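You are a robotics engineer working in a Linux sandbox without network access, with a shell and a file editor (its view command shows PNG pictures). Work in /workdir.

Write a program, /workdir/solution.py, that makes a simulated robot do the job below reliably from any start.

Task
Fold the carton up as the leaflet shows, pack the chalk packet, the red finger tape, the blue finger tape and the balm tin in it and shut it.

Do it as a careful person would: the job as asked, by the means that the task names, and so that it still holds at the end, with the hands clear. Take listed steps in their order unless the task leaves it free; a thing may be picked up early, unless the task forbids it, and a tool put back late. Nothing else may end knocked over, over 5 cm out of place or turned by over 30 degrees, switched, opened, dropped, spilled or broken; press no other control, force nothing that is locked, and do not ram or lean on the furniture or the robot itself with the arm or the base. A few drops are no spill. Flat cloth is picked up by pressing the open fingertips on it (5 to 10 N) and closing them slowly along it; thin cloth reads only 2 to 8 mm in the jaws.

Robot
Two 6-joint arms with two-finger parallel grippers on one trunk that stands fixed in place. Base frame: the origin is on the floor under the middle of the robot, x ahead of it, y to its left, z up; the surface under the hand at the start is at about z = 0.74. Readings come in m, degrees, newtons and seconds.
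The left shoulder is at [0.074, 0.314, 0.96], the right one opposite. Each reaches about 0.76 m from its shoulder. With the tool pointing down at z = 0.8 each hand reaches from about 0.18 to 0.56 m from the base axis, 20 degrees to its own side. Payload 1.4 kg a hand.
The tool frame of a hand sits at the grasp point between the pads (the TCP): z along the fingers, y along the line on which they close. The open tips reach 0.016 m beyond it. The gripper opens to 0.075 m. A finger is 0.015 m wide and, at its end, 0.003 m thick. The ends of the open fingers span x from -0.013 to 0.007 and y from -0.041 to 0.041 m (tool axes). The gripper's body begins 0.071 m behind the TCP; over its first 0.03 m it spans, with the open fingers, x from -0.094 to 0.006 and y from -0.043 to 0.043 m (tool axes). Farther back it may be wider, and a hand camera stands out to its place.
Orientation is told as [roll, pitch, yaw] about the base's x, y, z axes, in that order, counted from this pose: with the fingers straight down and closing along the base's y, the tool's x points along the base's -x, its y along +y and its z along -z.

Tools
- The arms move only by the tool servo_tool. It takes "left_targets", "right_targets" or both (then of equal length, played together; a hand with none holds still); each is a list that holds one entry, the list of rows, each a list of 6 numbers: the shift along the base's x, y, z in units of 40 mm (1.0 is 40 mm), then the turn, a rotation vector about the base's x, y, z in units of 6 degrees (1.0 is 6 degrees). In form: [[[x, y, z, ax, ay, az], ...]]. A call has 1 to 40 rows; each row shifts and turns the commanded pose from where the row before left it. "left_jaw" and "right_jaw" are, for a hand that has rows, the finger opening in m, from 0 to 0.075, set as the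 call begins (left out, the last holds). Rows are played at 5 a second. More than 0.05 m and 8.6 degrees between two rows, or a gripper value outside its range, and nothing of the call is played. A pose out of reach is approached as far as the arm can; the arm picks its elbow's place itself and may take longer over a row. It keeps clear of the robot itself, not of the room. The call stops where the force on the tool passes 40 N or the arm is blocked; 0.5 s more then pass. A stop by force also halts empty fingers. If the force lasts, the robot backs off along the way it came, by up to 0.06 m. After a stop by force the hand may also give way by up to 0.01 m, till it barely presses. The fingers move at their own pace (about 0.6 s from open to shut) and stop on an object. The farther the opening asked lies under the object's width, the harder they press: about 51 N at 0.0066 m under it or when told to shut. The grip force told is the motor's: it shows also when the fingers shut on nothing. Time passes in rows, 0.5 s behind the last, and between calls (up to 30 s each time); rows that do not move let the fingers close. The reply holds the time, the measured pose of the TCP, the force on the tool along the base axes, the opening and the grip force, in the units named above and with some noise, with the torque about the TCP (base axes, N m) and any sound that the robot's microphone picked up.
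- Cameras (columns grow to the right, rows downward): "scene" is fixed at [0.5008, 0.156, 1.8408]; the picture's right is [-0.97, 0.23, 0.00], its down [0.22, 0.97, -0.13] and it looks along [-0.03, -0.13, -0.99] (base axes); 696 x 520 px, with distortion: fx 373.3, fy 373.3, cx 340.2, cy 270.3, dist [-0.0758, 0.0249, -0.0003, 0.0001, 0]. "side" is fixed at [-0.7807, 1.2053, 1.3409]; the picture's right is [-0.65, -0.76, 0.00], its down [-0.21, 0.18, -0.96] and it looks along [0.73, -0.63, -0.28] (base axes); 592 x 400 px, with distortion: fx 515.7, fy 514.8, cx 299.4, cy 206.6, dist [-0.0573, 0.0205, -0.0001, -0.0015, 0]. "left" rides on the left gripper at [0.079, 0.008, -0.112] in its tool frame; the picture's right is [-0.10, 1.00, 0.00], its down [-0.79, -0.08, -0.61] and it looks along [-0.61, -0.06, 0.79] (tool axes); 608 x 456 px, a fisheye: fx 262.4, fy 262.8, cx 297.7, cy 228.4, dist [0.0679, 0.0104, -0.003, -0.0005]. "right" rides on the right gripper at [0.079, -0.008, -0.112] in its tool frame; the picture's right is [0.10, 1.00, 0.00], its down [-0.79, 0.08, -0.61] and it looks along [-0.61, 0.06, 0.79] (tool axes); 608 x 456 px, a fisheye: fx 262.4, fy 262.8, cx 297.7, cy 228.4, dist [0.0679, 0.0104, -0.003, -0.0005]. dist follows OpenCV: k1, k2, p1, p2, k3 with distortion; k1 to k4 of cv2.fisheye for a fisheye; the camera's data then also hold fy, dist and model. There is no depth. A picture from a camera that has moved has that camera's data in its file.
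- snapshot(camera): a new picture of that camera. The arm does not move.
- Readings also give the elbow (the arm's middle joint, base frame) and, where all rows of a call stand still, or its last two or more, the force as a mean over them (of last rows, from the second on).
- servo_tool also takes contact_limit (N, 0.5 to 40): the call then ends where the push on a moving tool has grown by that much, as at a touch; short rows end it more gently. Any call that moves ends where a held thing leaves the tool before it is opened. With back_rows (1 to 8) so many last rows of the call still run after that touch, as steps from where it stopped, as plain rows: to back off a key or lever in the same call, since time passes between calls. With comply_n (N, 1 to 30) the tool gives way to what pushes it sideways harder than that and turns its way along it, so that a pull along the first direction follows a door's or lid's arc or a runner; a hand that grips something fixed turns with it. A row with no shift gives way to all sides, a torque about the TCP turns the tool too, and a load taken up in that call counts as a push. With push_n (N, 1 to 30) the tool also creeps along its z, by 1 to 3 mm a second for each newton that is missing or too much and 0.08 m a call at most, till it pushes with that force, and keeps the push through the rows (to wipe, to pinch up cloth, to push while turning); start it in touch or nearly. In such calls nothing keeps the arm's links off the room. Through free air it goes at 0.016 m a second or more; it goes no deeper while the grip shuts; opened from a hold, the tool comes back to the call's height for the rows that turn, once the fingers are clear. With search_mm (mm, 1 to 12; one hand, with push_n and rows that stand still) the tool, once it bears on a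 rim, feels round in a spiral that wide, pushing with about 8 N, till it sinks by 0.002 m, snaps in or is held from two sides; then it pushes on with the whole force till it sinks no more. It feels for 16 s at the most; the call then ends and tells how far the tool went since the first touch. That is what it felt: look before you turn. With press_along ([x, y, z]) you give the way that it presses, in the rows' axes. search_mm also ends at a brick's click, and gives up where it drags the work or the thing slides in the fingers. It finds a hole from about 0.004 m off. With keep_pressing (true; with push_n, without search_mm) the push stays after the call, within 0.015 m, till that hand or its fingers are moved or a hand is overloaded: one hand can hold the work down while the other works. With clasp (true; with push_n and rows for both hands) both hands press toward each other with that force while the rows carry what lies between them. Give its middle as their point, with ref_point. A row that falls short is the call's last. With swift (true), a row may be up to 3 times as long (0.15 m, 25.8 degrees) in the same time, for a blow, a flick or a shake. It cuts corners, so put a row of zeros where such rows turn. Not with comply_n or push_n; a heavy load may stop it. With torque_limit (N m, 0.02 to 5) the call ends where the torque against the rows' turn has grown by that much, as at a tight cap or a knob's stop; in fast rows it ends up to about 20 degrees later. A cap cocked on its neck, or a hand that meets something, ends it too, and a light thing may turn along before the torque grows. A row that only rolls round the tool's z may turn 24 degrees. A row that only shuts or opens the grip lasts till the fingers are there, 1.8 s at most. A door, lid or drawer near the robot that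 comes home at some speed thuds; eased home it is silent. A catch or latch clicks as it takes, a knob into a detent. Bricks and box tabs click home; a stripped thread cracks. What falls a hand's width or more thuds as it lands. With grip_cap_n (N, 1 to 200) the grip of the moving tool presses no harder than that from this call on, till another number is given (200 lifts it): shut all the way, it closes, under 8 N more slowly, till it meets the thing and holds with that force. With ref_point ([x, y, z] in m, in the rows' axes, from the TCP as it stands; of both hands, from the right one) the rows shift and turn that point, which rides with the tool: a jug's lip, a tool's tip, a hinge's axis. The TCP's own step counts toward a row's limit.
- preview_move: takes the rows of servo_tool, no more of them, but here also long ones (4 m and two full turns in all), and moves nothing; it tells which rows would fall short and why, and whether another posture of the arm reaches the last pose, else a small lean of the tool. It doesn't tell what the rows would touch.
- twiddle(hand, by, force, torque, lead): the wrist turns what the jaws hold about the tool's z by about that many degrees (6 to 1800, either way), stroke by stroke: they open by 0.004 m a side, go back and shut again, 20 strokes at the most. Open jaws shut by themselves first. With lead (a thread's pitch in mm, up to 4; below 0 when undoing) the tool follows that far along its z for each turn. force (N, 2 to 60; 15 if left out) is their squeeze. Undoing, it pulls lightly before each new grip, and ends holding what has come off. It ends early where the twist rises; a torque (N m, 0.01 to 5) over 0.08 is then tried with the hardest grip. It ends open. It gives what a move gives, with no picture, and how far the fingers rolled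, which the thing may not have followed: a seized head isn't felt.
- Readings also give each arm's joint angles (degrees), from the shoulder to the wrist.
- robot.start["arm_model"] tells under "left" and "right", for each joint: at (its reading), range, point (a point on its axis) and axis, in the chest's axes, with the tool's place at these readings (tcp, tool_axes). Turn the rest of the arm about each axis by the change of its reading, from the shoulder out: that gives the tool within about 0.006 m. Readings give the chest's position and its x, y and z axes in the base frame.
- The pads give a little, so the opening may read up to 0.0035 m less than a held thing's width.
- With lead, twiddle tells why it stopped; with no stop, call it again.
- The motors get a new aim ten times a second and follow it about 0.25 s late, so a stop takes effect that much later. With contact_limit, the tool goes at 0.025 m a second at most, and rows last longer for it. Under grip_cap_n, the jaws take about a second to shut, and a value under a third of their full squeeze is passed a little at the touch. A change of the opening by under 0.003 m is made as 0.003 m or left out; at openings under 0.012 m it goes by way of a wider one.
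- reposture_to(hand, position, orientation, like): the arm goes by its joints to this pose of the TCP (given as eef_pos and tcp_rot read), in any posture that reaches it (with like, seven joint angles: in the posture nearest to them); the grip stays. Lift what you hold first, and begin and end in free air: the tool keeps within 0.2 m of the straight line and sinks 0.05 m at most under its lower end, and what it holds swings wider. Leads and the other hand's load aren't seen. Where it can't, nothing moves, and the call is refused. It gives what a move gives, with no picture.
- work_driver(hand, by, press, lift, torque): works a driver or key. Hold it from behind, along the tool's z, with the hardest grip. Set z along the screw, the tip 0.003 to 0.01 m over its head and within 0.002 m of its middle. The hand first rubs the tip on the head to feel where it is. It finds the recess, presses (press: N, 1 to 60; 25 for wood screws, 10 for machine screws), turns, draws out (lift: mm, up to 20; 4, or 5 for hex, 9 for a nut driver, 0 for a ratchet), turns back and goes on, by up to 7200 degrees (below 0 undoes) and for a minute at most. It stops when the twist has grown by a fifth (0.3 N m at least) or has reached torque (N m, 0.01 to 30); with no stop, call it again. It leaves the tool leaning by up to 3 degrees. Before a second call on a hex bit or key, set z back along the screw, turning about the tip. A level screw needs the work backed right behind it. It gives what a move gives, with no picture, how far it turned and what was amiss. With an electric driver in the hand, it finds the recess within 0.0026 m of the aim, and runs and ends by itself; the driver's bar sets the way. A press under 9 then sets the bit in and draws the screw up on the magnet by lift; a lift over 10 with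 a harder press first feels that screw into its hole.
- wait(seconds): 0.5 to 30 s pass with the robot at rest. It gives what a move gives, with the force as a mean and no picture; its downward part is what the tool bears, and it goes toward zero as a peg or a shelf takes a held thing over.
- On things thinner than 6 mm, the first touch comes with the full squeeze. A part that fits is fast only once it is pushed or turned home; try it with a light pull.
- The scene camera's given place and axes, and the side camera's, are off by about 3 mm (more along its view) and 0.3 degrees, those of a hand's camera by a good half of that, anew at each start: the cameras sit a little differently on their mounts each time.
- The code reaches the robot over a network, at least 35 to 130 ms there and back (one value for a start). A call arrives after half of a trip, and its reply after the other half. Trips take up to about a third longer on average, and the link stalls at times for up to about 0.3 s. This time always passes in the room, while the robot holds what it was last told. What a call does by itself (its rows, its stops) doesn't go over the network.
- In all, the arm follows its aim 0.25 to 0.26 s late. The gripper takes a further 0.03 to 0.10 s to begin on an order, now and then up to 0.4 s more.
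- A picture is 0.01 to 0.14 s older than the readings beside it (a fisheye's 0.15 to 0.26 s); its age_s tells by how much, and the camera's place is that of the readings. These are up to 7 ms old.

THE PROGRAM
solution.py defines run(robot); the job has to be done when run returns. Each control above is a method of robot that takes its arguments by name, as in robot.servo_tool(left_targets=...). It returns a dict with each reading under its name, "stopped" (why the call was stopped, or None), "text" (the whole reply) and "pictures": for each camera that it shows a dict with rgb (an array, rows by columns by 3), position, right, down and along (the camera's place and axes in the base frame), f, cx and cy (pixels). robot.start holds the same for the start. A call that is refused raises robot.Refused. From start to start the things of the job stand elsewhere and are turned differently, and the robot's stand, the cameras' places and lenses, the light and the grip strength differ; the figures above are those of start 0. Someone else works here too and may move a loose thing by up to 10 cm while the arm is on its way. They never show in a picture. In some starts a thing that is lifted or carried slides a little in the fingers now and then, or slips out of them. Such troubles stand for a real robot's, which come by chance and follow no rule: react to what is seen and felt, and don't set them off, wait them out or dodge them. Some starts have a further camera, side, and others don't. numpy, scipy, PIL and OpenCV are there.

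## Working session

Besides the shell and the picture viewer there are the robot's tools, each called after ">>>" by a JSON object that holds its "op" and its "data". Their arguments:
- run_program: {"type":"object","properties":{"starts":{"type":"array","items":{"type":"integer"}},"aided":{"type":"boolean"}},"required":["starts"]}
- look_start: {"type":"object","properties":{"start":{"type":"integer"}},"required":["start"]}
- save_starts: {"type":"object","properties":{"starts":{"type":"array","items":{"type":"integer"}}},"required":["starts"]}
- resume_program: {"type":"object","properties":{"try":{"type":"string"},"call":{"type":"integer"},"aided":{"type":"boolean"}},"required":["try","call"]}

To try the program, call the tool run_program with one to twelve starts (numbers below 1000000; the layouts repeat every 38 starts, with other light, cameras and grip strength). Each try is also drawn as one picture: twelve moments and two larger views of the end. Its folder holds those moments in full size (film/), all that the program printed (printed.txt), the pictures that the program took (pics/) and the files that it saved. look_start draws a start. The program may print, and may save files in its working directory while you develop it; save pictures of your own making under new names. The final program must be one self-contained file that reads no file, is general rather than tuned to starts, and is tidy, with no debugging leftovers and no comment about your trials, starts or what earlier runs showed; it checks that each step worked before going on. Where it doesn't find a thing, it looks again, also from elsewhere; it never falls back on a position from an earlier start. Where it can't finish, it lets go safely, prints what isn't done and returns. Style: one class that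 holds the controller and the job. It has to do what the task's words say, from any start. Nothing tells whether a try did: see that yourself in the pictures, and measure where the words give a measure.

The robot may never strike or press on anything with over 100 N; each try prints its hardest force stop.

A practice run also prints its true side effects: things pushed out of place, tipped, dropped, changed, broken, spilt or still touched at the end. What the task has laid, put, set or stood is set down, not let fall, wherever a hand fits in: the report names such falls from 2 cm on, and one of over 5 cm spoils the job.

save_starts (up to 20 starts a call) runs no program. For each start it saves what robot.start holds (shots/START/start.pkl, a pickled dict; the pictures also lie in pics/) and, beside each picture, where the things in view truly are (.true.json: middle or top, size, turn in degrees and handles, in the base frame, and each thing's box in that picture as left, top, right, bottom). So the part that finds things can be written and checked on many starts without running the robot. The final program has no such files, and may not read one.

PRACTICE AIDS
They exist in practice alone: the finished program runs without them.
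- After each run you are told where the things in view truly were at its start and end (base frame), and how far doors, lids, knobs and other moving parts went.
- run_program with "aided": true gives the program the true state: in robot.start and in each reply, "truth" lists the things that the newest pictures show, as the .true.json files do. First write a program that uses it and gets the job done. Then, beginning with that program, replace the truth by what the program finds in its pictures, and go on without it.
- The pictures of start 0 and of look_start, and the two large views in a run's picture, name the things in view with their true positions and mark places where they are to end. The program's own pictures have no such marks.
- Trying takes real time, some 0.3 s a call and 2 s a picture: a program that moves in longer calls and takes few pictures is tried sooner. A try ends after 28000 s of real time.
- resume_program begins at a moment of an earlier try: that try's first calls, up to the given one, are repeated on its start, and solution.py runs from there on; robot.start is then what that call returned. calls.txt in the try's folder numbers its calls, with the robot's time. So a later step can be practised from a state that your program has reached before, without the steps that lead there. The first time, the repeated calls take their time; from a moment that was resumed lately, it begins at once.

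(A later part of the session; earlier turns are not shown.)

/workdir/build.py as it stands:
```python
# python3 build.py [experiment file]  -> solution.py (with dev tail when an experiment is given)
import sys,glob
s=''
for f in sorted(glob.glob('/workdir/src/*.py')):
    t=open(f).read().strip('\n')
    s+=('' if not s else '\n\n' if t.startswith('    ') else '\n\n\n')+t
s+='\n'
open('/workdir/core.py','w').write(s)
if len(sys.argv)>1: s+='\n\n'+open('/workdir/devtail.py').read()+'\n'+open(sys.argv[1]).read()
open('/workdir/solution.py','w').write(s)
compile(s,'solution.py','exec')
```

```bash
cd /workdir && wc -l src/*.py && cat go.sh && cat x_extra.py
```

```text
  123 src/a_head.py
  275 src/a_shape.py
   53 src/b_class.py
  258 src/c_arm.py
  215 src/d_see.py
  156 src/e_about.py
  386 src/f_fold.py
  183 src/g_pack.py
   81 src/h_shut.py
 1730 total
#!/bin/bash
# go.sh FIRST LAST [RUN CALL [START]]   (FIRST/LAST may be -)
cd /workdir; F=$([ "$1" = - ] && echo None || echo "'$1'"); L=$([ "$2" = - ] && echo None || echo "'$2'")
cat x_extra.py > e1.py 2>/dev/null
echo "def run(robot): dev(robot,$([ -n "$3" ] && echo "($3,$4,'${5:-*}')" || echo None),$F,$L)" >> e1.py
python3 build.py e1.py
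PEEK['close_lid']=['back wall','lid','flap']
def _x(c):
    c.now=c.robot.start; c.k=1691
    c.folds.update({'back wall':55,'lid':41}); c.place=np.array([.407,-.092,354.8])
    for h in HANDS: c.take_over(h); c.find_command(h)
    c.shut(); c.recover()
_f=_flat
_flat=lambda c:_f(c)+[('x',lambda:_x(c))]
```

```bash
cd /workdir && cat src/a_head.py src/h_shut.py src/b_class.py
```

```text
"""Folds a flat mailer carton, packs four small things into it and shuts it."""
import re
from collections import namedtuple
from itertools import product
from types import SimpleNamespace

import cv2
import numpy as np
from scipy.optimize import least_squares
from scipy.spatial.transform import Rotation

HANDS = {"left": 1, "right": -1}       # and the sign of y on their side
X, Y, UP = np.eye(3)
DEGREE = np.pi / 180
TABLE = 0.74
TABLE_MIDDLE = np.array([0.5, 0.05])   # of the part that is searched
TABLE_GRID = np.stack(np.meshgrid(np.arange(0.1, 1, 0.005), np.arange(-0.75, 0.75, 0.005), TABLE,
                                  indexing="ij"), -1)[:, :, 0]
HOME = np.array([0.29, 0.34, 0.88])    # where the left hand waits; the right one opposite
TIP = np.array([0, 0, 0.016])          # the fingertips, in the tool frame
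JAW = 0.075                            # the widest opening
DOWN = np.diag([-1.0, 1.0, -1.0])      # the tool's axes at roll = pitch = yaw = 0

# The arms: which of the told joints move, and how these give way.
JOINTS = [0, 1, 3, 4, 5, 6]
STIFFNESS = np.array([80.0, 80, 80, 10, 10, 10])               # N m / rad
FRICTION = np.radians([0.33, 1.15, 0.95, 0.9, 0.75, 0.62])       # lag behind the command
FLEX = np.radians([0.12, 0.08, 0.15, 0.55, 0.55, 0.55])        # unread bend per N m
STRAIGHT_ELBOW = np.radians(18)                                # the arm shakes when it is straighter
GRIPPER_CORNERS = np.array([[-0.044, 0.075, -0.09], [-0.044, -0.075, -0.09], [0.1, 0, -0.12]])
HULL = np.array([[x, y * sign, z] for sign in (1, -1) for x, y, z in (
    (0, 0.041, 0.016), (-0.094, 0.043, -0.071), (-0.044, 0.062, -0.09), (0.1, 0.018, -0.12), (-0.044, 0.04, -0.24))])
CHEST_FRONT, CHEST_MARGIN = 0.15, 0.01
LINK_MASS = np.array([1.3, 1.0, 0.45, 0.4, 0.7])
# Likely size of an arm's errors: joint zeros, sag, base shift and tilt, link lengths, camera mount.
ARM_ERROR = np.r_[np.radians([2] * 6), np.radians([0.1, 0.2, 0.5, 0.5]), [0.01, 0.01, 0.004],
                  np.radians([0.4] * 2), [0.006] * 2, [0.0015] * 3]

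SIGHTS = 24                            # views from which these are learnt
UNEXPLAINED = np.repeat([0.0008, 0.2 * DEGREE], 3)             # what is left of them in a view

# A point of a path: the tool's `spot` is `at` a place, the tool has the axes `turn`
# and pushes there with `force`.
Way = namedtuple("Way", "at turn force spot", defaults=(np.zeros(3), TIP))


class Fault(Exception):
    """A step did not go as planned."""


class OutOfReach(Fault):
    """The work lies too far off, or else too near the robot's body."""

    def __init__(self, hand, too_near):
        super().__init__(f"the work is too {'near' if too_near else 'far'} for the {hand} hand")
        self.too_near = too_near


def sin(degrees):
    return np.sin(np.radians(degrees))


def cos(degrees):
    return np.cos(np.radians(degrees))


def unit(vector):
    return np.asarray(vector, float) / np.linalg.norm(vector)


def wrap(degrees):
    return (degrees + 180) % 360 - 180


def spin(vector):
    """The rotation matrix of a rotation vector."""
    return Rotation.from_rotvec(vector).as_matrix()


def about(axis, degrees):
    return spin(unit(axis) * np.radians(degrees))


def between(a, b):
    """The rotation vector that turns the axes a into the axes b."""
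    return Rotation.from_matrix(b @ a.T).as_rotvec()


def square(matrix):
    """The nearest rotation matrix."""
    u, _, v = np.linalg.svd(matrix)
    return u @ v


def slant(camera, lean=0, way=X, tilt=0):
    """Tool axes with the camera on a given side and the fingers down.

    The fingers then swing toward `way` by `tilt`, and away from the camera's side by `lean`.
    """
    z = unit(way * sin(tilt) - UP * cos(tilt))
    x = unit(camera - z * (z @ camera))
    return about(np.cross(UP, camera), lean) @ np.stack([x, np.cross(z, x), z], 1)


def finger(turn, side, opening):
    """In the tool frame, the tip of the finger that lies toward `side`."""
    return TIP + Y * np.sign(turn[:, 1] @ side) * opening / 2


def hull(way):
    """The outermost points of the hand."""
    return way.at + (HULL - way.spot) @ way.turn.T


def raised(way, level):
    """The way, without its push, lifted till no part of the hand is under the level."""
    return Way(way.at + UP * max(0, level - hull(way)[:, 2].min()), way.turn, spot=way.spot)


def rising(out, angle):
    """The direction of card that lay along `out` and is folded up by the angle."""
    return out * cos(angle) + UP * sin(angle)

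    # ------------------------------------------------------------------ shutting

    def shut(self):
        unsure = {}

        def look():
            self.withdraw(self.back)
            turn = slant(self.robotward, 5, self.lidward, 35)
            self.peer(self.front, Way(self.at(0.05 * self.near, -0.1, 0.13), turn), unsure)

        def closed():
            return self.folds["back wall"] + self.folds["lid"]

        def act(_):
            unsure.update({"back wall": (32, 92), "lid": (0, 96)})
            if closed() < 158:
                self.close_lid()
            self.press_lid()
            self.folds.update({"back wall": 88, "lid": 94})

        self.persist("the lid does not stay shut", look, lambda: closed() > 176, act, 5)

    def close_lid(self):
        """The back hand folds the lid over between its fingers; the front one leads the flap in behind the wall."""
        front, back, lidward = self.front, self.back, self.lidward

        def pushing(wall, lid, distance, tilt):
            at, inward = self.on_lid(wall, lid, distance)
            turn = slant(self.robotward, 0, -lidward, tilt)
            return Way(at, turn, spot=finger(turn, -lidward, JAW + 0.002)), inward

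        def backing(wall, opening, tilt):
            turn, inward = slant(self.robotward, 0, -lidward, tilt), rising(lidward, wall + 90)
            at = self.at(0, 0.0815, CARD / 2) + rising(lidward, wall) * 0.038 - inward * 0.003
            return Way(at, turn, spot=finger(turn, lidward, opening + 0.002)), inward

        def guiding(y, z):
            return Way(self.at(0, y, z), slant(self.robotward, 0, lidward, 17))

        wall, lid = self.folds["back wall"], self.folds["lid"]
        self.hold(front, (-0.055 * self.near, -0.079, 0.053), 55, 20)
        if lid < 25:
            opening, steps = JAW, [pushing(angle, 5, 0.125, 45) for angle in (wall, 55, 70, 80, 90) if angle >= wall]
            steps += [pushing(90, *step) for step in ((20, 0.12, 45), (34, 0.11, 39), (44, 0.085, 32), (52, 0.066, 29))]
        else:       # a lid that is bent already would catch its wings behind the ears, so the wall itself is pushed up
            opening, steps = 0.01, [backing(angle, 0.01, 52) for angle in np.linspace(wall, 90, 5)]
        first = steps[0][0]
        self.travel(back, first._replace(at=first.at + lidward * 0.06), opening)
        self.move({back: first})
        force = self.lead(back, steps[1:], 1.5, 7, slack=0.004)
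        if opening < JAW:
            for opening, tilt in (0.03, 48), (0.052, 42), (JAW, 35):
                self.move({back: backing(90, opening, tilt)[0]._replace(force=-force * lidward)}, jaws={back: opening})
            force = 1.5
        steps = [pushing(90, 60, 0.064, 33)] + [pushing(90, 64.5, 0.064, 32)] * 3
        force = self.lead(back, steps, force, 8, slack=0.003)
        way, inward = steps[-1]
        if (way.at - self.place_of(back, way.spot)) @ inward > 0.011:
            raise Fault("the lid is caught")
        post = raised(self.aim(front), 0)
        self.move({front: [post, post._replace(at=post.at - lidward * 0.04 + UP * 0.012), guiding(-0.115, 0.078)]}, step=0.01)
        push = self.lead(front, [(guiding(y, z), lidward) for y, z in (
            (-0.098, 0.078), (-0.09, 0.075), (-0.082, 0.071), (-0.076, 0.068), (-0.07, 0.066))], 0, 6, slack=0.002)
        for lid, z in (68, 0.058), (71, 0.055), (76, 0.055), (80, 0.055):
            self.move({front: guiding(-0.07, z)._replace(force=lidward * push)}, step=0.005)
            force = self.lead(back, [pushing(90, lid, 0.064, 32)], force, 14, slack=0.002)
        self.move({front: [guiding(-0.07, 0.06), guiding(-0.12, 0.065), guiding(-0.15, 0.09)]}, step=0.01)
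        self.rise(back, TABLE + 0.085)
        self.folds.update({"back wall": 88, "lid": 84})

    def press_lid(self):
        """Press the lid home near its front edge."""
        hand, turn = self.back, slant(self.robotward, 0, -self.lidward, 25)
        self.withdraw(self.front)
        self.travel(hand, Way(self.at(0, -0.035, 0.055 + 0.12 * cos(self.folds["lid"] - 4)), turn), 0)
        self.move({hand: Way(self.at(0, -0.035, 0.053), turn, -8 * UP)}, step=0.006)
        self.rise(hand, TABLE + 0.12)


def run(robot):
    CartonPacker(robot).work()
class CartonPacker:
    """The controller and the job."""

    def __init__(self, robot):
        self.robot, self.now = robot, robot.start
        self.arms = {hand: self.make_arm(hand) for hand in HANDS}
        self.lost = set()                       # hands whose commanded pose the robot has changed by itself
        self.clicks = 0
        self.table_colour = {camera: table_colour(develop(robot.start["pictures"][camera])) for camera in ("scene", *HANDS)}
        self.edge = self.wall = -np.inf         # x of the table's near edge, y of the wall on the right
        self.leaflet = np.zeros((0, 3))         # the part of the table that it covers
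        self.foot = np.inf                      # the least x of that part
        self.place = None                       # of the carton: x, y, heading
        self.folds = dict.fromkeys(PARTS, 0.0)
        self.items = {}                         # name: place
        for hand in HANDS:
            self.take_over(hand)

    def steps(self):
        return [("finding the carton and the things", self.get_bearings),
                ("making room", self.make_room),
                ("folding the sides up", self.fold_sides),
                ("folding the ears in", self.fold_ears),
                ("folding the front wall up and rolling it in", self.fold_front),
                ("creasing the lid's wings and flap", self.crease_lid),
                ("folding the back wall up", self.fold_back),
                ("packing", self.pack),
                ("shutting the lid", self.shut)]

    def work(self):
        """Do the steps in order, and leave the hands clear whatever comes of them."""
        steps = self.steps()
        for number, (_, step) in enumerate(steps):
            try:
                step()
            except Fault as fault:
                print(f"Gave up, as {fault}. Not done:", "; ".join(name for name, _ in steps[number:]))
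                break
        self.recover()

    def persist(self, failure, look, done, act, tries=4):
        """Look, and act till a look shows that it is done; `act` gets the number of its try."""
        for attempt in range(tries + 1):
            try:
                look()
                if done():
                    return
                if attempt < tries:
                    act(attempt)
            except (Fault, self.robot.Refused) as fault:
                print("Trying again:", fault)
                self.recover()
        raise Fault(failure)
```

```bash
cd /workdir && cat src/c_arm.py src/e_about.py
```

```text
    # ------------------------------------------------------------------ the arms

    def make_arm(self, hand):
        start = self.robot.start
        model = start["arm_model"][hand]
        origin, chest = np.array(start["chest position"]), np.array(start["chest axes"]).T
        return SimpleNamespace(
            zero=np.radians(model["at"])[JOINTS], limits=np.radians(model["range"])[JOINTS],
            points=np.array(model["point"])[JOINTS] @ chest.T + origin,
            axes=np.array([unit(chest @ model["axis"][j]) for j in JOINTS]),
            tcp=chest @ model["tcp"] + origin, turn=square(chest @ np.array(model["tool_axes"]).T),
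            error=np.zeros(len(ARM_ERROR)), droop=np.zeros(6), post=None)

    def chain(self, hand, q):
        """By the told model: TCP, tool axes, Jacobian, and the joints' places and axes."""
        arm = self.arms[hand]
        turn, shift, points, axes = np.eye(3), np.zeros(3), [], []
        for point, axis, step in zip(arm.points, arm.axes, spin(arm.axes * (q - arm.zero)[:, None])):
            points.append(turn @ point + shift)
            axes.append(turn @ axis)
            shift = shift + turn @ (point - step @ point)
            turn = turn @ step
        tcp, points, axes = turn @ arm.tcp + shift, np.array(points), np.array(axes)
        return tcp, turn @ arm.turn, np.vstack([np.cross(axes, tcp - points).T, axes.T]), points, axes

    def true_pose(self, hand, q, error=None):
        """Where the tool truly is when the joints read q."""
        e = self.arms[hand].error if error is None else error
        tcp, turn, _, points, axes = self.chain(hand, q)
        centres = np.vstack([(points[1:4] + points[2:5]) / 2, points[4], tcp + turn @ [-0.044, 0, -0.1]])
        mass = np.cumsum(LINK_MASS[::-1])[::-1]
        moment = np.cumsum((centres * LINK_MASS[:, None])[::-1], 0)[::-1] - mass[:, None] * points[1:]
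        weight = (axes[1:] * np.cross(moment, -9.81 * UP)).sum(1)[:4] - [9, 5, 0.5, 0]
        tcp, turn, _, points, _ = self.chain(hand, q + e[:6] + np.r_[0, e[6:10] * weight, 0])
        tcp = tcp + e[15:17] @ (points[2:4] - points[1:3])
        tilt = spin(np.r_[e[13:15], 0])
        return points[0] + tilt @ (tcp - points[0]) + e[10:13], tilt @ turn

    def solve(self, hand, tcp, turn, q):
        """The joint readings near q that truly give this pose, or None if it is out of reach."""
        limits = self.arms[hand].limits
        for _ in range(50):
            here, axes = self.true_pose(hand, q)
            miss = np.r_[tcp - here, 0.2 * between(axes, turn)]
            if np.linalg.norm(miss) < 2e-4:
                return q
            jacobian = self.chain(hand, q)[2] * np.repeat([1, 0.2], 3)[:, None]
            step = np.linalg.solve(jacobian.T @ jacobian + 1e-5 * np.eye(6), jacobian.T @ miss)
            q = np.clip(q + step * min(1, 0.4 / np.abs(step).max()), limits[:, 0] + 0.05, limits[:, 1] - 0.05)
        return None

    def posture(self, hand, way):
        """The usual, elbow-up joint angles for a point of a path, or None."""
        foot = self.arms[hand].points[0]
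        heading = np.arctan2(way.at[1] - foot[1], way.at[0] - foot[0])
        first = self.arms[hand].axes[0, 2] * heading
        return self.solve(hand, way.at - way.turn @ way.spot, way.turn,
                          np.r_[first, np.radians([30, 100, 30, 90, 0])])

    def clear_of_room(self, way):
        """Whether the hand keeps off the wall and off the leaflet, which leans back from its foot."""
        points = hull(way)
        shadow = points[:, :2] - (points[:, 2:] - TABLE) * X[:2]
        return (points[:, 1].min() > self.wall + 0.005
                and np.linalg.norm(shadow[:, None] - self.leaflet[:, :2], axis=2).min(initial=1) > 0.004)

    def hindrance(self, hand, ways, elbow=40):
        """What keeps the arm from following the ways in comfort: "reach", "body", or None."""
        arm, q, rows = self.arms[hand], self.posture(hand, ways[0]), []
        tcp, turn = self.chain(hand, arm.command)[:2]
        for way in ways:
            q = None if q is None else self.solve(hand, way.at - way.turn @ way.spot, way.turn, q)
            if q is None or q[2] < np.radians(elbow) or not self.clear_of_room(way):
                return "reach"
            command = q + way.force @ self.lever(hand, q, way.spot) * (1 / STIFFNESS + FLEX)
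            if np.minimum(command - arm.limits[:, 0], arm.limits[:, 1] - command).min() < np.radians(4):
                return "reach"
            to, axes = self.chain(hand, command)[:2]
            to = to - CHEST_MARGIN * X * (to[0] < 0.35)
            if (to + GRIPPER_CORNERS @ axes.T)[:, 0].min() < CHEST_FRONT:
                return "body"
            rows.append(np.r_[(to - tcp) / 0.04, np.degrees(between(turn, axes)) / 6].tolist())
            tcp, turn = to, axes
        text = self.call("preview_move", **{hand + "_targets": [rows]})["text"]
        return None if "would fall" not in text else "body" if "robot's body" in text else "reach"

    def choose(self, hand, plans, elbow=40):
        """The first of the plans (each a list of ways) that suits the arm."""
        hindrances = []
        for ways in plans:
            hindrances.append(self.hindrance(hand, ways, elbow))
            if not hindrances[-1]:
                return ways
        raise OutOfReach(hand, "body" in hindrances)

    def joints(self, hand):
        """The joint readings, sharpened by the finer reading of the tool's pose."""
        q = np.radians(self.now[hand + "_joint angles"])[JOINTS]
        tcp, turn, jacobian, _, _ = self.chain(hand, q)
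        read = Rotation.from_euler("xyz", self.now[hand + "_tcp_rot"], degrees=True).as_matrix() @ DOWN
        miss = np.r_[self.now[hand + "_eef_pos"] - tcp, between(turn, read)]
        return q + np.clip(0.5 * np.linalg.lstsq(jacobian, miss, rcond=1e-2)[0], -0.002, 0.002)

    def load(self, hand):
        """The joint torques that go into pushing on something."""
        arm = self.arms[hand]
        return STIFFNESS * (arm.command - self.joints(hand) - FRICTION * arm.heading - arm.droop)

    def pose(self, hand):
        return self.true_pose(hand, self.joints(hand) - FLEX * self.load(hand))

    def place_of(self, hand, spot=TIP):
        tcp, turn = self.pose(hand)
        return tcp + turn @ spot

    def lever(self, hand, q, spot):
        """The Jacobian of a spot of the tool."""
        _, turn, jacobian, _, _ = self.chain(hand, q)
        return jacobian[:3] + np.cross(jacobian[3:].T, turn @ spot).T

    def push(self, hand, spot=TIP):
        """The force with which the spot pushes, told mostly by the joints with least friction."""
        weight = 1 / (FRICTION * STIFFNESS)
        lever = self.lever(hand, self.joints(hand), spot)
        return np.linalg.lstsq(lever.T * weight[:, None], self.load(hand) * weight, rcond=None)[0]

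    def aim(self, hand, spot=TIP):
        """The last point of the hand's path."""
        tcp, turn = self.true_pose(hand, self.arms[hand].goal)
        return Way(tcp + turn @ spot, turn, self.arms[hand].force, spot)

    def width(self, hand):
        return self.now[hand + "_width"]

    def call(self, control, **arguments):
        reply = getattr(self.robot, control)(**arguments)
        if "left_eef_pos" in reply:
            self.now = reply
        self.clicks += sum(heard.count("click") for heard in re.findall(r"heard:.*", reply["text"]))
        return reply

    def take_over(self, hand):
        """Plan on from where the arm reads, as the robot does after a stop."""
        arm = self.arms[hand]
        arm.goal = arm.command = self.joints(hand)
        arm.heading, arm.force, arm.spot, arm.post = np.zeros(6), np.zeros(3), TIP, None

    def line(self, hand, ways, step, degrees):
        """Rows (joints, force, spot) along straight lines through the ways; joints bridge what is out of reach."""
        q, last = self.arms[hand].goal, self.aim(hand, ways[0].spot)
        rows, skipped = [np.r_[q, last.force, last.spot]], 0
        for way in ways:
            turn = between(last.turn, way.turn)
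            count = int(np.ceil(max(np.linalg.norm(way.at - last.at) / step, 1e-3,
                                    np.degrees(np.linalg.norm(turn)) / degrees,
                                    np.linalg.norm(way.force - last.force) / 3)))
            for part in np.arange(1, count + 1) / count:
                at, force, spot = (last[k] + part * (way[k] - last[k]) for k in (0, 2, 3))
                axes = spin(turn * part) @ last.turn
                q = (self.posture(hand, Way(at, axes, spot=spot)) if skipped
                     else self.solve(hand, at - axes @ spot, axes, rows[-1][:6]))
                if q is not None and q[2] > STRAIGHT_ELBOW:
                    rows += list(np.linspace(rows[-1], np.r_[q, force, spot], skipped + 2)[1:])
                    skipped = 0
                elif part < 1:
                    skipped += 1
                else:
                    raise Fault(f"the {hand} hand cannot reach {at.round(3)}")
            last = way
        return rows[1:]

    def move(self, paths, step=0.02, degrees=5, jaws=None, cap=None):
        """Move one hand or both along their ways, by at most `step` and `degrees` a row."""
        self.play({hand: self.line(hand, [ways] if isinstance(ways, Way) else ways, step, degrees)
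                   for hand, ways in paths.items()}, jaws, cap)

    def grip(self, hand, opening, cap=None, rows=5):
        arm = self.arms[hand]
        self.play({hand: [np.r_[arm.goal, arm.force, arm.spot]] * rows}, {hand: opening}, cap, ease=False)

    def play(self, plans, jaws=None, cap=None, ease=True):
        """Play planned rows; the command leads them by what friction, droop and the push will take."""
        commands, ends = {}, {}
        longest = max(len(plan) for plan in plans.values())
        beat = np.arange(longest + 3 if ease and longest > 1 else longest)
        pace = np.minimum(1, np.minimum((beat + 1) / 2.5, (len(beat) - beat) / 4)) if ease else np.ones(longest)
        for hand, plan in plans.items():
            arm = self.arms[hand]
            plan = np.array([np.r_[arm.goal, arm.force, arm.spot]] + list(plan))
            along = np.cumsum(pace) / pace.sum() * (len(plan) - 1)
            plan = np.stack([np.interp(along, np.arange(len(plan)), column) for column in plan.T], 1)
            goal, heading, commands[hand] = arm.goal, arm.heading, []
            for q, force, spot in zip(plan[:, :6], plan[:, 6:9], plan[:, 9:]):
                heading, goal = np.clip(heading + (q - goal) / np.radians(0.15), -1, 1), q
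                command = (q + FRICTION * heading + arm.droop
                           + force @ self.lever(hand, q, spot) * (1 / STIFFNESS + FLEX))
                commands[hand].append(np.clip(command, arm.limits[:, 0] + 0.02, arm.limits[:, 1] - 0.02))
            ends[hand] = dict(goal=goal, heading=heading, force=force, spot=spot, post=None)
        extras = {hand + "_jaw": float(np.clip(opening, 0, JAW)) for hand, opening in (jaws or {}).items()}
        self.send(commands, dict(extras, grip_cap_n=cap) if cap else extras)
        for hand, end in ends.items():
            vars(self.arms[hand]).update(end)

    def rows(self, hand, commands):
        """The rows of servo_tool that lead through these commanded joint angles."""
        poses = [self.chain(hand, q)[:2] for q in [self.arms[hand].command, *commands]]
        return np.array([np.r_[(b[0] - a[0]) / 0.04, np.degrees(between(a[1], b[1])) / 6]
                         for a, b in zip(poses, poses[1:])])

    def send(self, commands, extras):
        """Send commanded joint angles to the robot, as many at a time as it takes."""
        hands = list(commands)
        todo = np.array(list(commands.values()))
        while todo.shape[1]:
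            rows = np.array([self.rows(hand, part) for hand, part in zip(hands, todo)])
            size = np.maximum(np.linalg.norm(rows[..., :3], axis=2) / 1.2, np.linalg.norm(rows[..., 3:], axis=2) / 1.4)
            split = size.max(0).astype(int) + 1
            count = np.searchsorted(np.cumsum(split), 40, side="right")
            rows = np.repeat(rows[:, :count] / split[:count, None], split[:count], axis=1)
            order = {hand + "_targets": [part.tolist()] for hand, part in zip(hands, rows)}
            if np.abs(rows).max() > 1e-6 and "would fall" in self.call("preview_move", **order)["text"]:
                raise Fault("a move would fall short")
            stopped = self.call("servo_tool", **order, **extras)["stopped"]
            if not stopped:
                for hand, part in zip(hands, todo):
                    self.arms[hand].command = part[count - 1]
                todo = todo[:, count:]
                continue
            self.lost |= set(HANDS)
            if "held thing left" not in stopped:
                raise Fault(stopped)
            # Card that slides between the fingers stops both arms where they are: carry on from there.
            todo = todo[:, np.searchsorted(np.cumsum(split), int(re.search(r"row (\d+)", stopped)[1])):]
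            todo = np.array([todo[hands.index(hand)] if hand in hands else
                             np.tile(self.arms[hand].command, (todo.shape[1], 1)) for hand in HANDS])
            hands = list(HANDS)
            for hand in HANDS:
                self.arms[hand].command = self.joints(hand)

    def find_command(self, hand):
        """After a stop, tell the robot anew, in free air, which pose the hand is commanded to."""
        tcp, turn = self.chain(hand, self.arms[hand].command)[:2]
        angles = Rotation.from_matrix(turn @ DOWN.T).as_euler("xyz", degrees=True)
        self.call("reposture_to", hand=hand, position=tcp.tolist(), orientation=angles.tolist(),
                  like=list(self.now[hand + "_joint angles"]))
        self.lost.discard(hand)

    def lead(self, hand, steps, force, most, slack=0.006):
        """Push something along the steps, (way, direction), with whatever force it turns out to take."""
        for way, direction in steps:
            for _ in range(4):
                self.move({hand: way._replace(force=way.force + force * direction)}, step=0.01)
                lag = (way.at - self.place_of(hand, way.spot)) @ direction
                give = (direction @ self.lever(hand, self.arms[hand].goal, way.spot)) ** 2 @ (1 / STIFFNESS + FLEX)
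                spent, force = force == most, np.clip(force + 0.7 * lag / give, 0, most)
                if lag < slack or spent:
                    break
        return force
    # ------------------------------------------------------------------ getting about the carton

    def at(self, x, y, z=0.0):
        """A point given in the carton's frame."""
        return np.r_[self.place[:2], TABLE] + about(UP, self.place[2]) @ [x, y, z]

    @property
    def lidward(self):
        return about(UP, self.place[2]) @ Y

    @property
    def robotward(self):
        return about(UP, self.place[2]) @ X * self.near

    def outward(self, hand):
        """From the carton toward the end that the hand works at."""
        return self.lidward if hand == self.back else -self.lidward

    def other(self, hand):
        return self.front if hand == self.back else self.back

    def clearance(self, start, end):
        """The level at which a hand passes over all that stands near the line between two points."""
        turns, shifts = panel_frames(self.place, self.folds)
        owner = RIMS[:, 6].astype(int)
        points = np.einsum("nij,nj->ni", turns[owner], RIMS[:, :3]) + shifts[owner] - start * [1, 1, 0]
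        run = (end - start)[:2]
        nearest = np.clip(points[:, :2] @ run / max(run @ run, 1e-9), 0, 1)[:, None] * run
        return points[np.linalg.norm(points[:, :2] - nearest, axis=1) < 0.11, 2].max(initial=TABLE + 0.025) + 0.025

    def homeward(self, hand, point):
        return unit(np.r_[self.arms[hand].points[0, :2] - point[:2], 0])

    def lifted(self, hand, way, level):
        """The way raised to the level; the fingers swing outward where the arm would not reach so high."""
        above, axis = raised(way, level), np.cross(UP, self.homeward(hand, way.at))
        for lean in range(8, 49, 8):
            q = self.posture(hand, above)
            if above.at[2] == way.at[2] or q is not None and q[2] > np.radians(27):
                break
            above = raised(way._replace(turn=about(axis, lean) @ way.turn), level)
        return above

    def rise(self, hand, level):
        """Stop pushing, and lift the hand to the level."""
        here = self.aim(hand, self.arms[hand].spot)
        if here.force.any() or hull(here)[:, 2].min() < level - 0.004:
            self.move({hand: [raised(here, 0), self.lifted(hand, here, level)]})

    def travel(self, hand, way, jaw=None):
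        """Go over the top of everything to a point of a path, and come down on it."""
        level = self.clearance(self.aim(hand).at, way.at)
        self.rise(hand, level)
        if hand in self.lost:
            self.find_command(hand)
        above = self.lifted(hand, way, level)
        self.move({hand: above}, step=0.03, degrees=7, **({} if jaw is None else dict(jaws={hand: jaw}, cap=200)))
        if above.at[2] > way.at[2] or way.force.any():
            self.move({hand: way}, step=0.012)

    def withdraw(self, hand):
        home = HOME * [1, HANDS[hand], 1]
        if np.linalg.norm((self.aim(hand).at - home)[:2]) > 0.01:
            self.travel(hand, Way(home, DOWN))

    def recover(self):
        """Let go of the card and get both hands up and out of each other's way, from wherever they are."""
        for hand in sorted(HANDS, key=lambda hand: self.arms[hand].post is not None):
            try:
                if hand in self.lost:
                    self.take_over(hand)
                if 0.002 < self.width(hand) < JAW - 0.005:
                    self.grip(hand, JAW, cap=200)
                self.rise(hand, TABLE + 0.13)
                if hand in self.lost:
                    self.find_command(hand)
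                if self.place is not None:
                    self.withdraw(hand)
            except (Fault, self.robot.Refused) as fault:
                print(f"The {hand} hand could not draw back:", fault)

    def hold(self, hand, spot, tilt, force):
        """Hold the carton down at a spot of its frame, with shut fingers that slant in from the hand's end."""
        if self.arms[hand].post != spot:
            turn = slant(self.robotward, 0, -self.outward(hand), tilt)
            self.travel(hand, Way(self.at(*spot) + 0.006 * UP, turn), 0)
            self.move({hand: Way(self.at(*spot), turn, -force * UP)}, step=0.004)
            self.arms[hand].post = spot

    def peer(self, hand, way, unsure):
        """Look at the carton from a pose, or from nearer home if that is out of reach, and note what has changed."""
        homeward, level = self.homeward(hand, way.at), hull(way)[:, 2].min()
        askew = np.arctan2(np.cross(way.turn[:, 0], homeward)[2], way.turn[:, 0] @ homeward)
        ways = (raised(Way(way.at + homeward * short,
                           about(np.cross(UP, homeward), 250 * short) @ spin(UP * askew * share) @ way.turn), level)
                for short, share in ((0, 0), (0.015, 0), (-0.02, 0), (0.03, 0.15), (0.06, 0.4), (0.1, 0.8), (0.14, 1)))
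        self.travel(hand, self.choose(hand, ([way] for way in ways))[0], JAW)
        view = self.view(hand)
        self.note(view, unsure)
        return view

    def look(self, hand, spot, camera, unsure, lean=15):
        """Look at a spot of the carton's frame from a side."""
        point = self.at(*spot)
        self.peer(hand, raised(Way(point, slant(camera, lean)), max(TABLE + 0.09, self.clearance(point, point))), unsure)

    def fold(self, failure, look, done, act, tries):
        """Persist in a fold; where the work is out of reach, slide the carton a little."""
        def act_or_slide(attempt):
            try:
                act(attempt)
            except OutOfReach as trouble:
                self.recover()
                x = self.place[0] + (0.016 if trouble.too_near else -0.016)
                self.bring(np.r_[max(x, self.edge + 0.035), self.bench[1:]])

        self.persist(failure, look, done, act_or_slide, tries)

    def bring(self, goal):
        """Slide the carton to a place under a fingertip of each hand."""
        def miss():
            return np.r_[goal[:2] - self.place[:2], wrap(goal[2] - self.place[2])]

        def there():
            return (abs(miss()) < np.multiply([0.006, 0.012, 2.5], 1 + max(0, drags - 2) / 2)).all()

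        def drag(attempt):
            nonlocal drags
            shift = miss() * 0.6 ** (attempt - drags)       # a shorter drag after one that could not be made
            places = [self.place + shift * part for part in np.linspace(0, 1, 2 + int(abs(shift[2]) / 8))]
            paths = {}
            for hand, y in (self.front, -0.06), (self.back, 0.19):
                x = np.clip((self.at(0, y)[0] - goal[0]) * self.near * 0.6, -0.06, 0.06)
                points = [np.r_[place[:2], TABLE] + about(UP, place[2]) @ [x, y, CARD] for place in places]
                pull = unit(points[-1] - points[0]) * 5.5
                paths[hand] = self.choose(hand, (
                    [Way(point, slant(-X, lean), pull - 12 * UP) for point, lean in zip(points, np.linspace(*leans, len(points)))]
                    for leans in sorted(product((0, 12, 24), repeat=2), key=sum)))
            drags += 1
            for hand, ways in paths.items():
                self.travel(hand, Way(ways[0].at + 0.003 * UP, ways[0].turn), 0)
            self.move({hand: ways[0]._replace(force=-12 * UP) for hand, ways in paths.items()}, step=0.004)
            starts = {hand: self.place_of(hand) - ways[0].at for hand, ways in paths.items()}
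            self.move(paths, step=0.008)
            for _ in range(3):
                lags = {hand: (ways[-1].at + starts[hand] - self.place_of(hand)) * [1, 1, 0] for hand, ways in paths.items()}
                if max(map(np.linalg.norm, lags.values())) > 0.004:
                    self.move({hand: ways[-1]._replace(force=self.arms[hand].force + 170 * lags[hand].clip(-0.015, 0.015))
                               for hand, ways in paths.items()})
            ends = {hand: Way(np.r_[self.place_of(hand)[:2], TABLE + CARD], ways[-1].turn) for hand, ways in paths.items()}
            self.move({hand: [way._replace(force=-12 * UP), way, raised(way, TABLE + 0.08)] for hand, way in ends.items()})
            self.place = self.place + 0.9 * shift

        drags = 0
        self.persist("the carton does not slide into place",
                     lambda: self.look(self.front, (0, -0.06), self.outward(self.front), {}), there, drag, 10)
```

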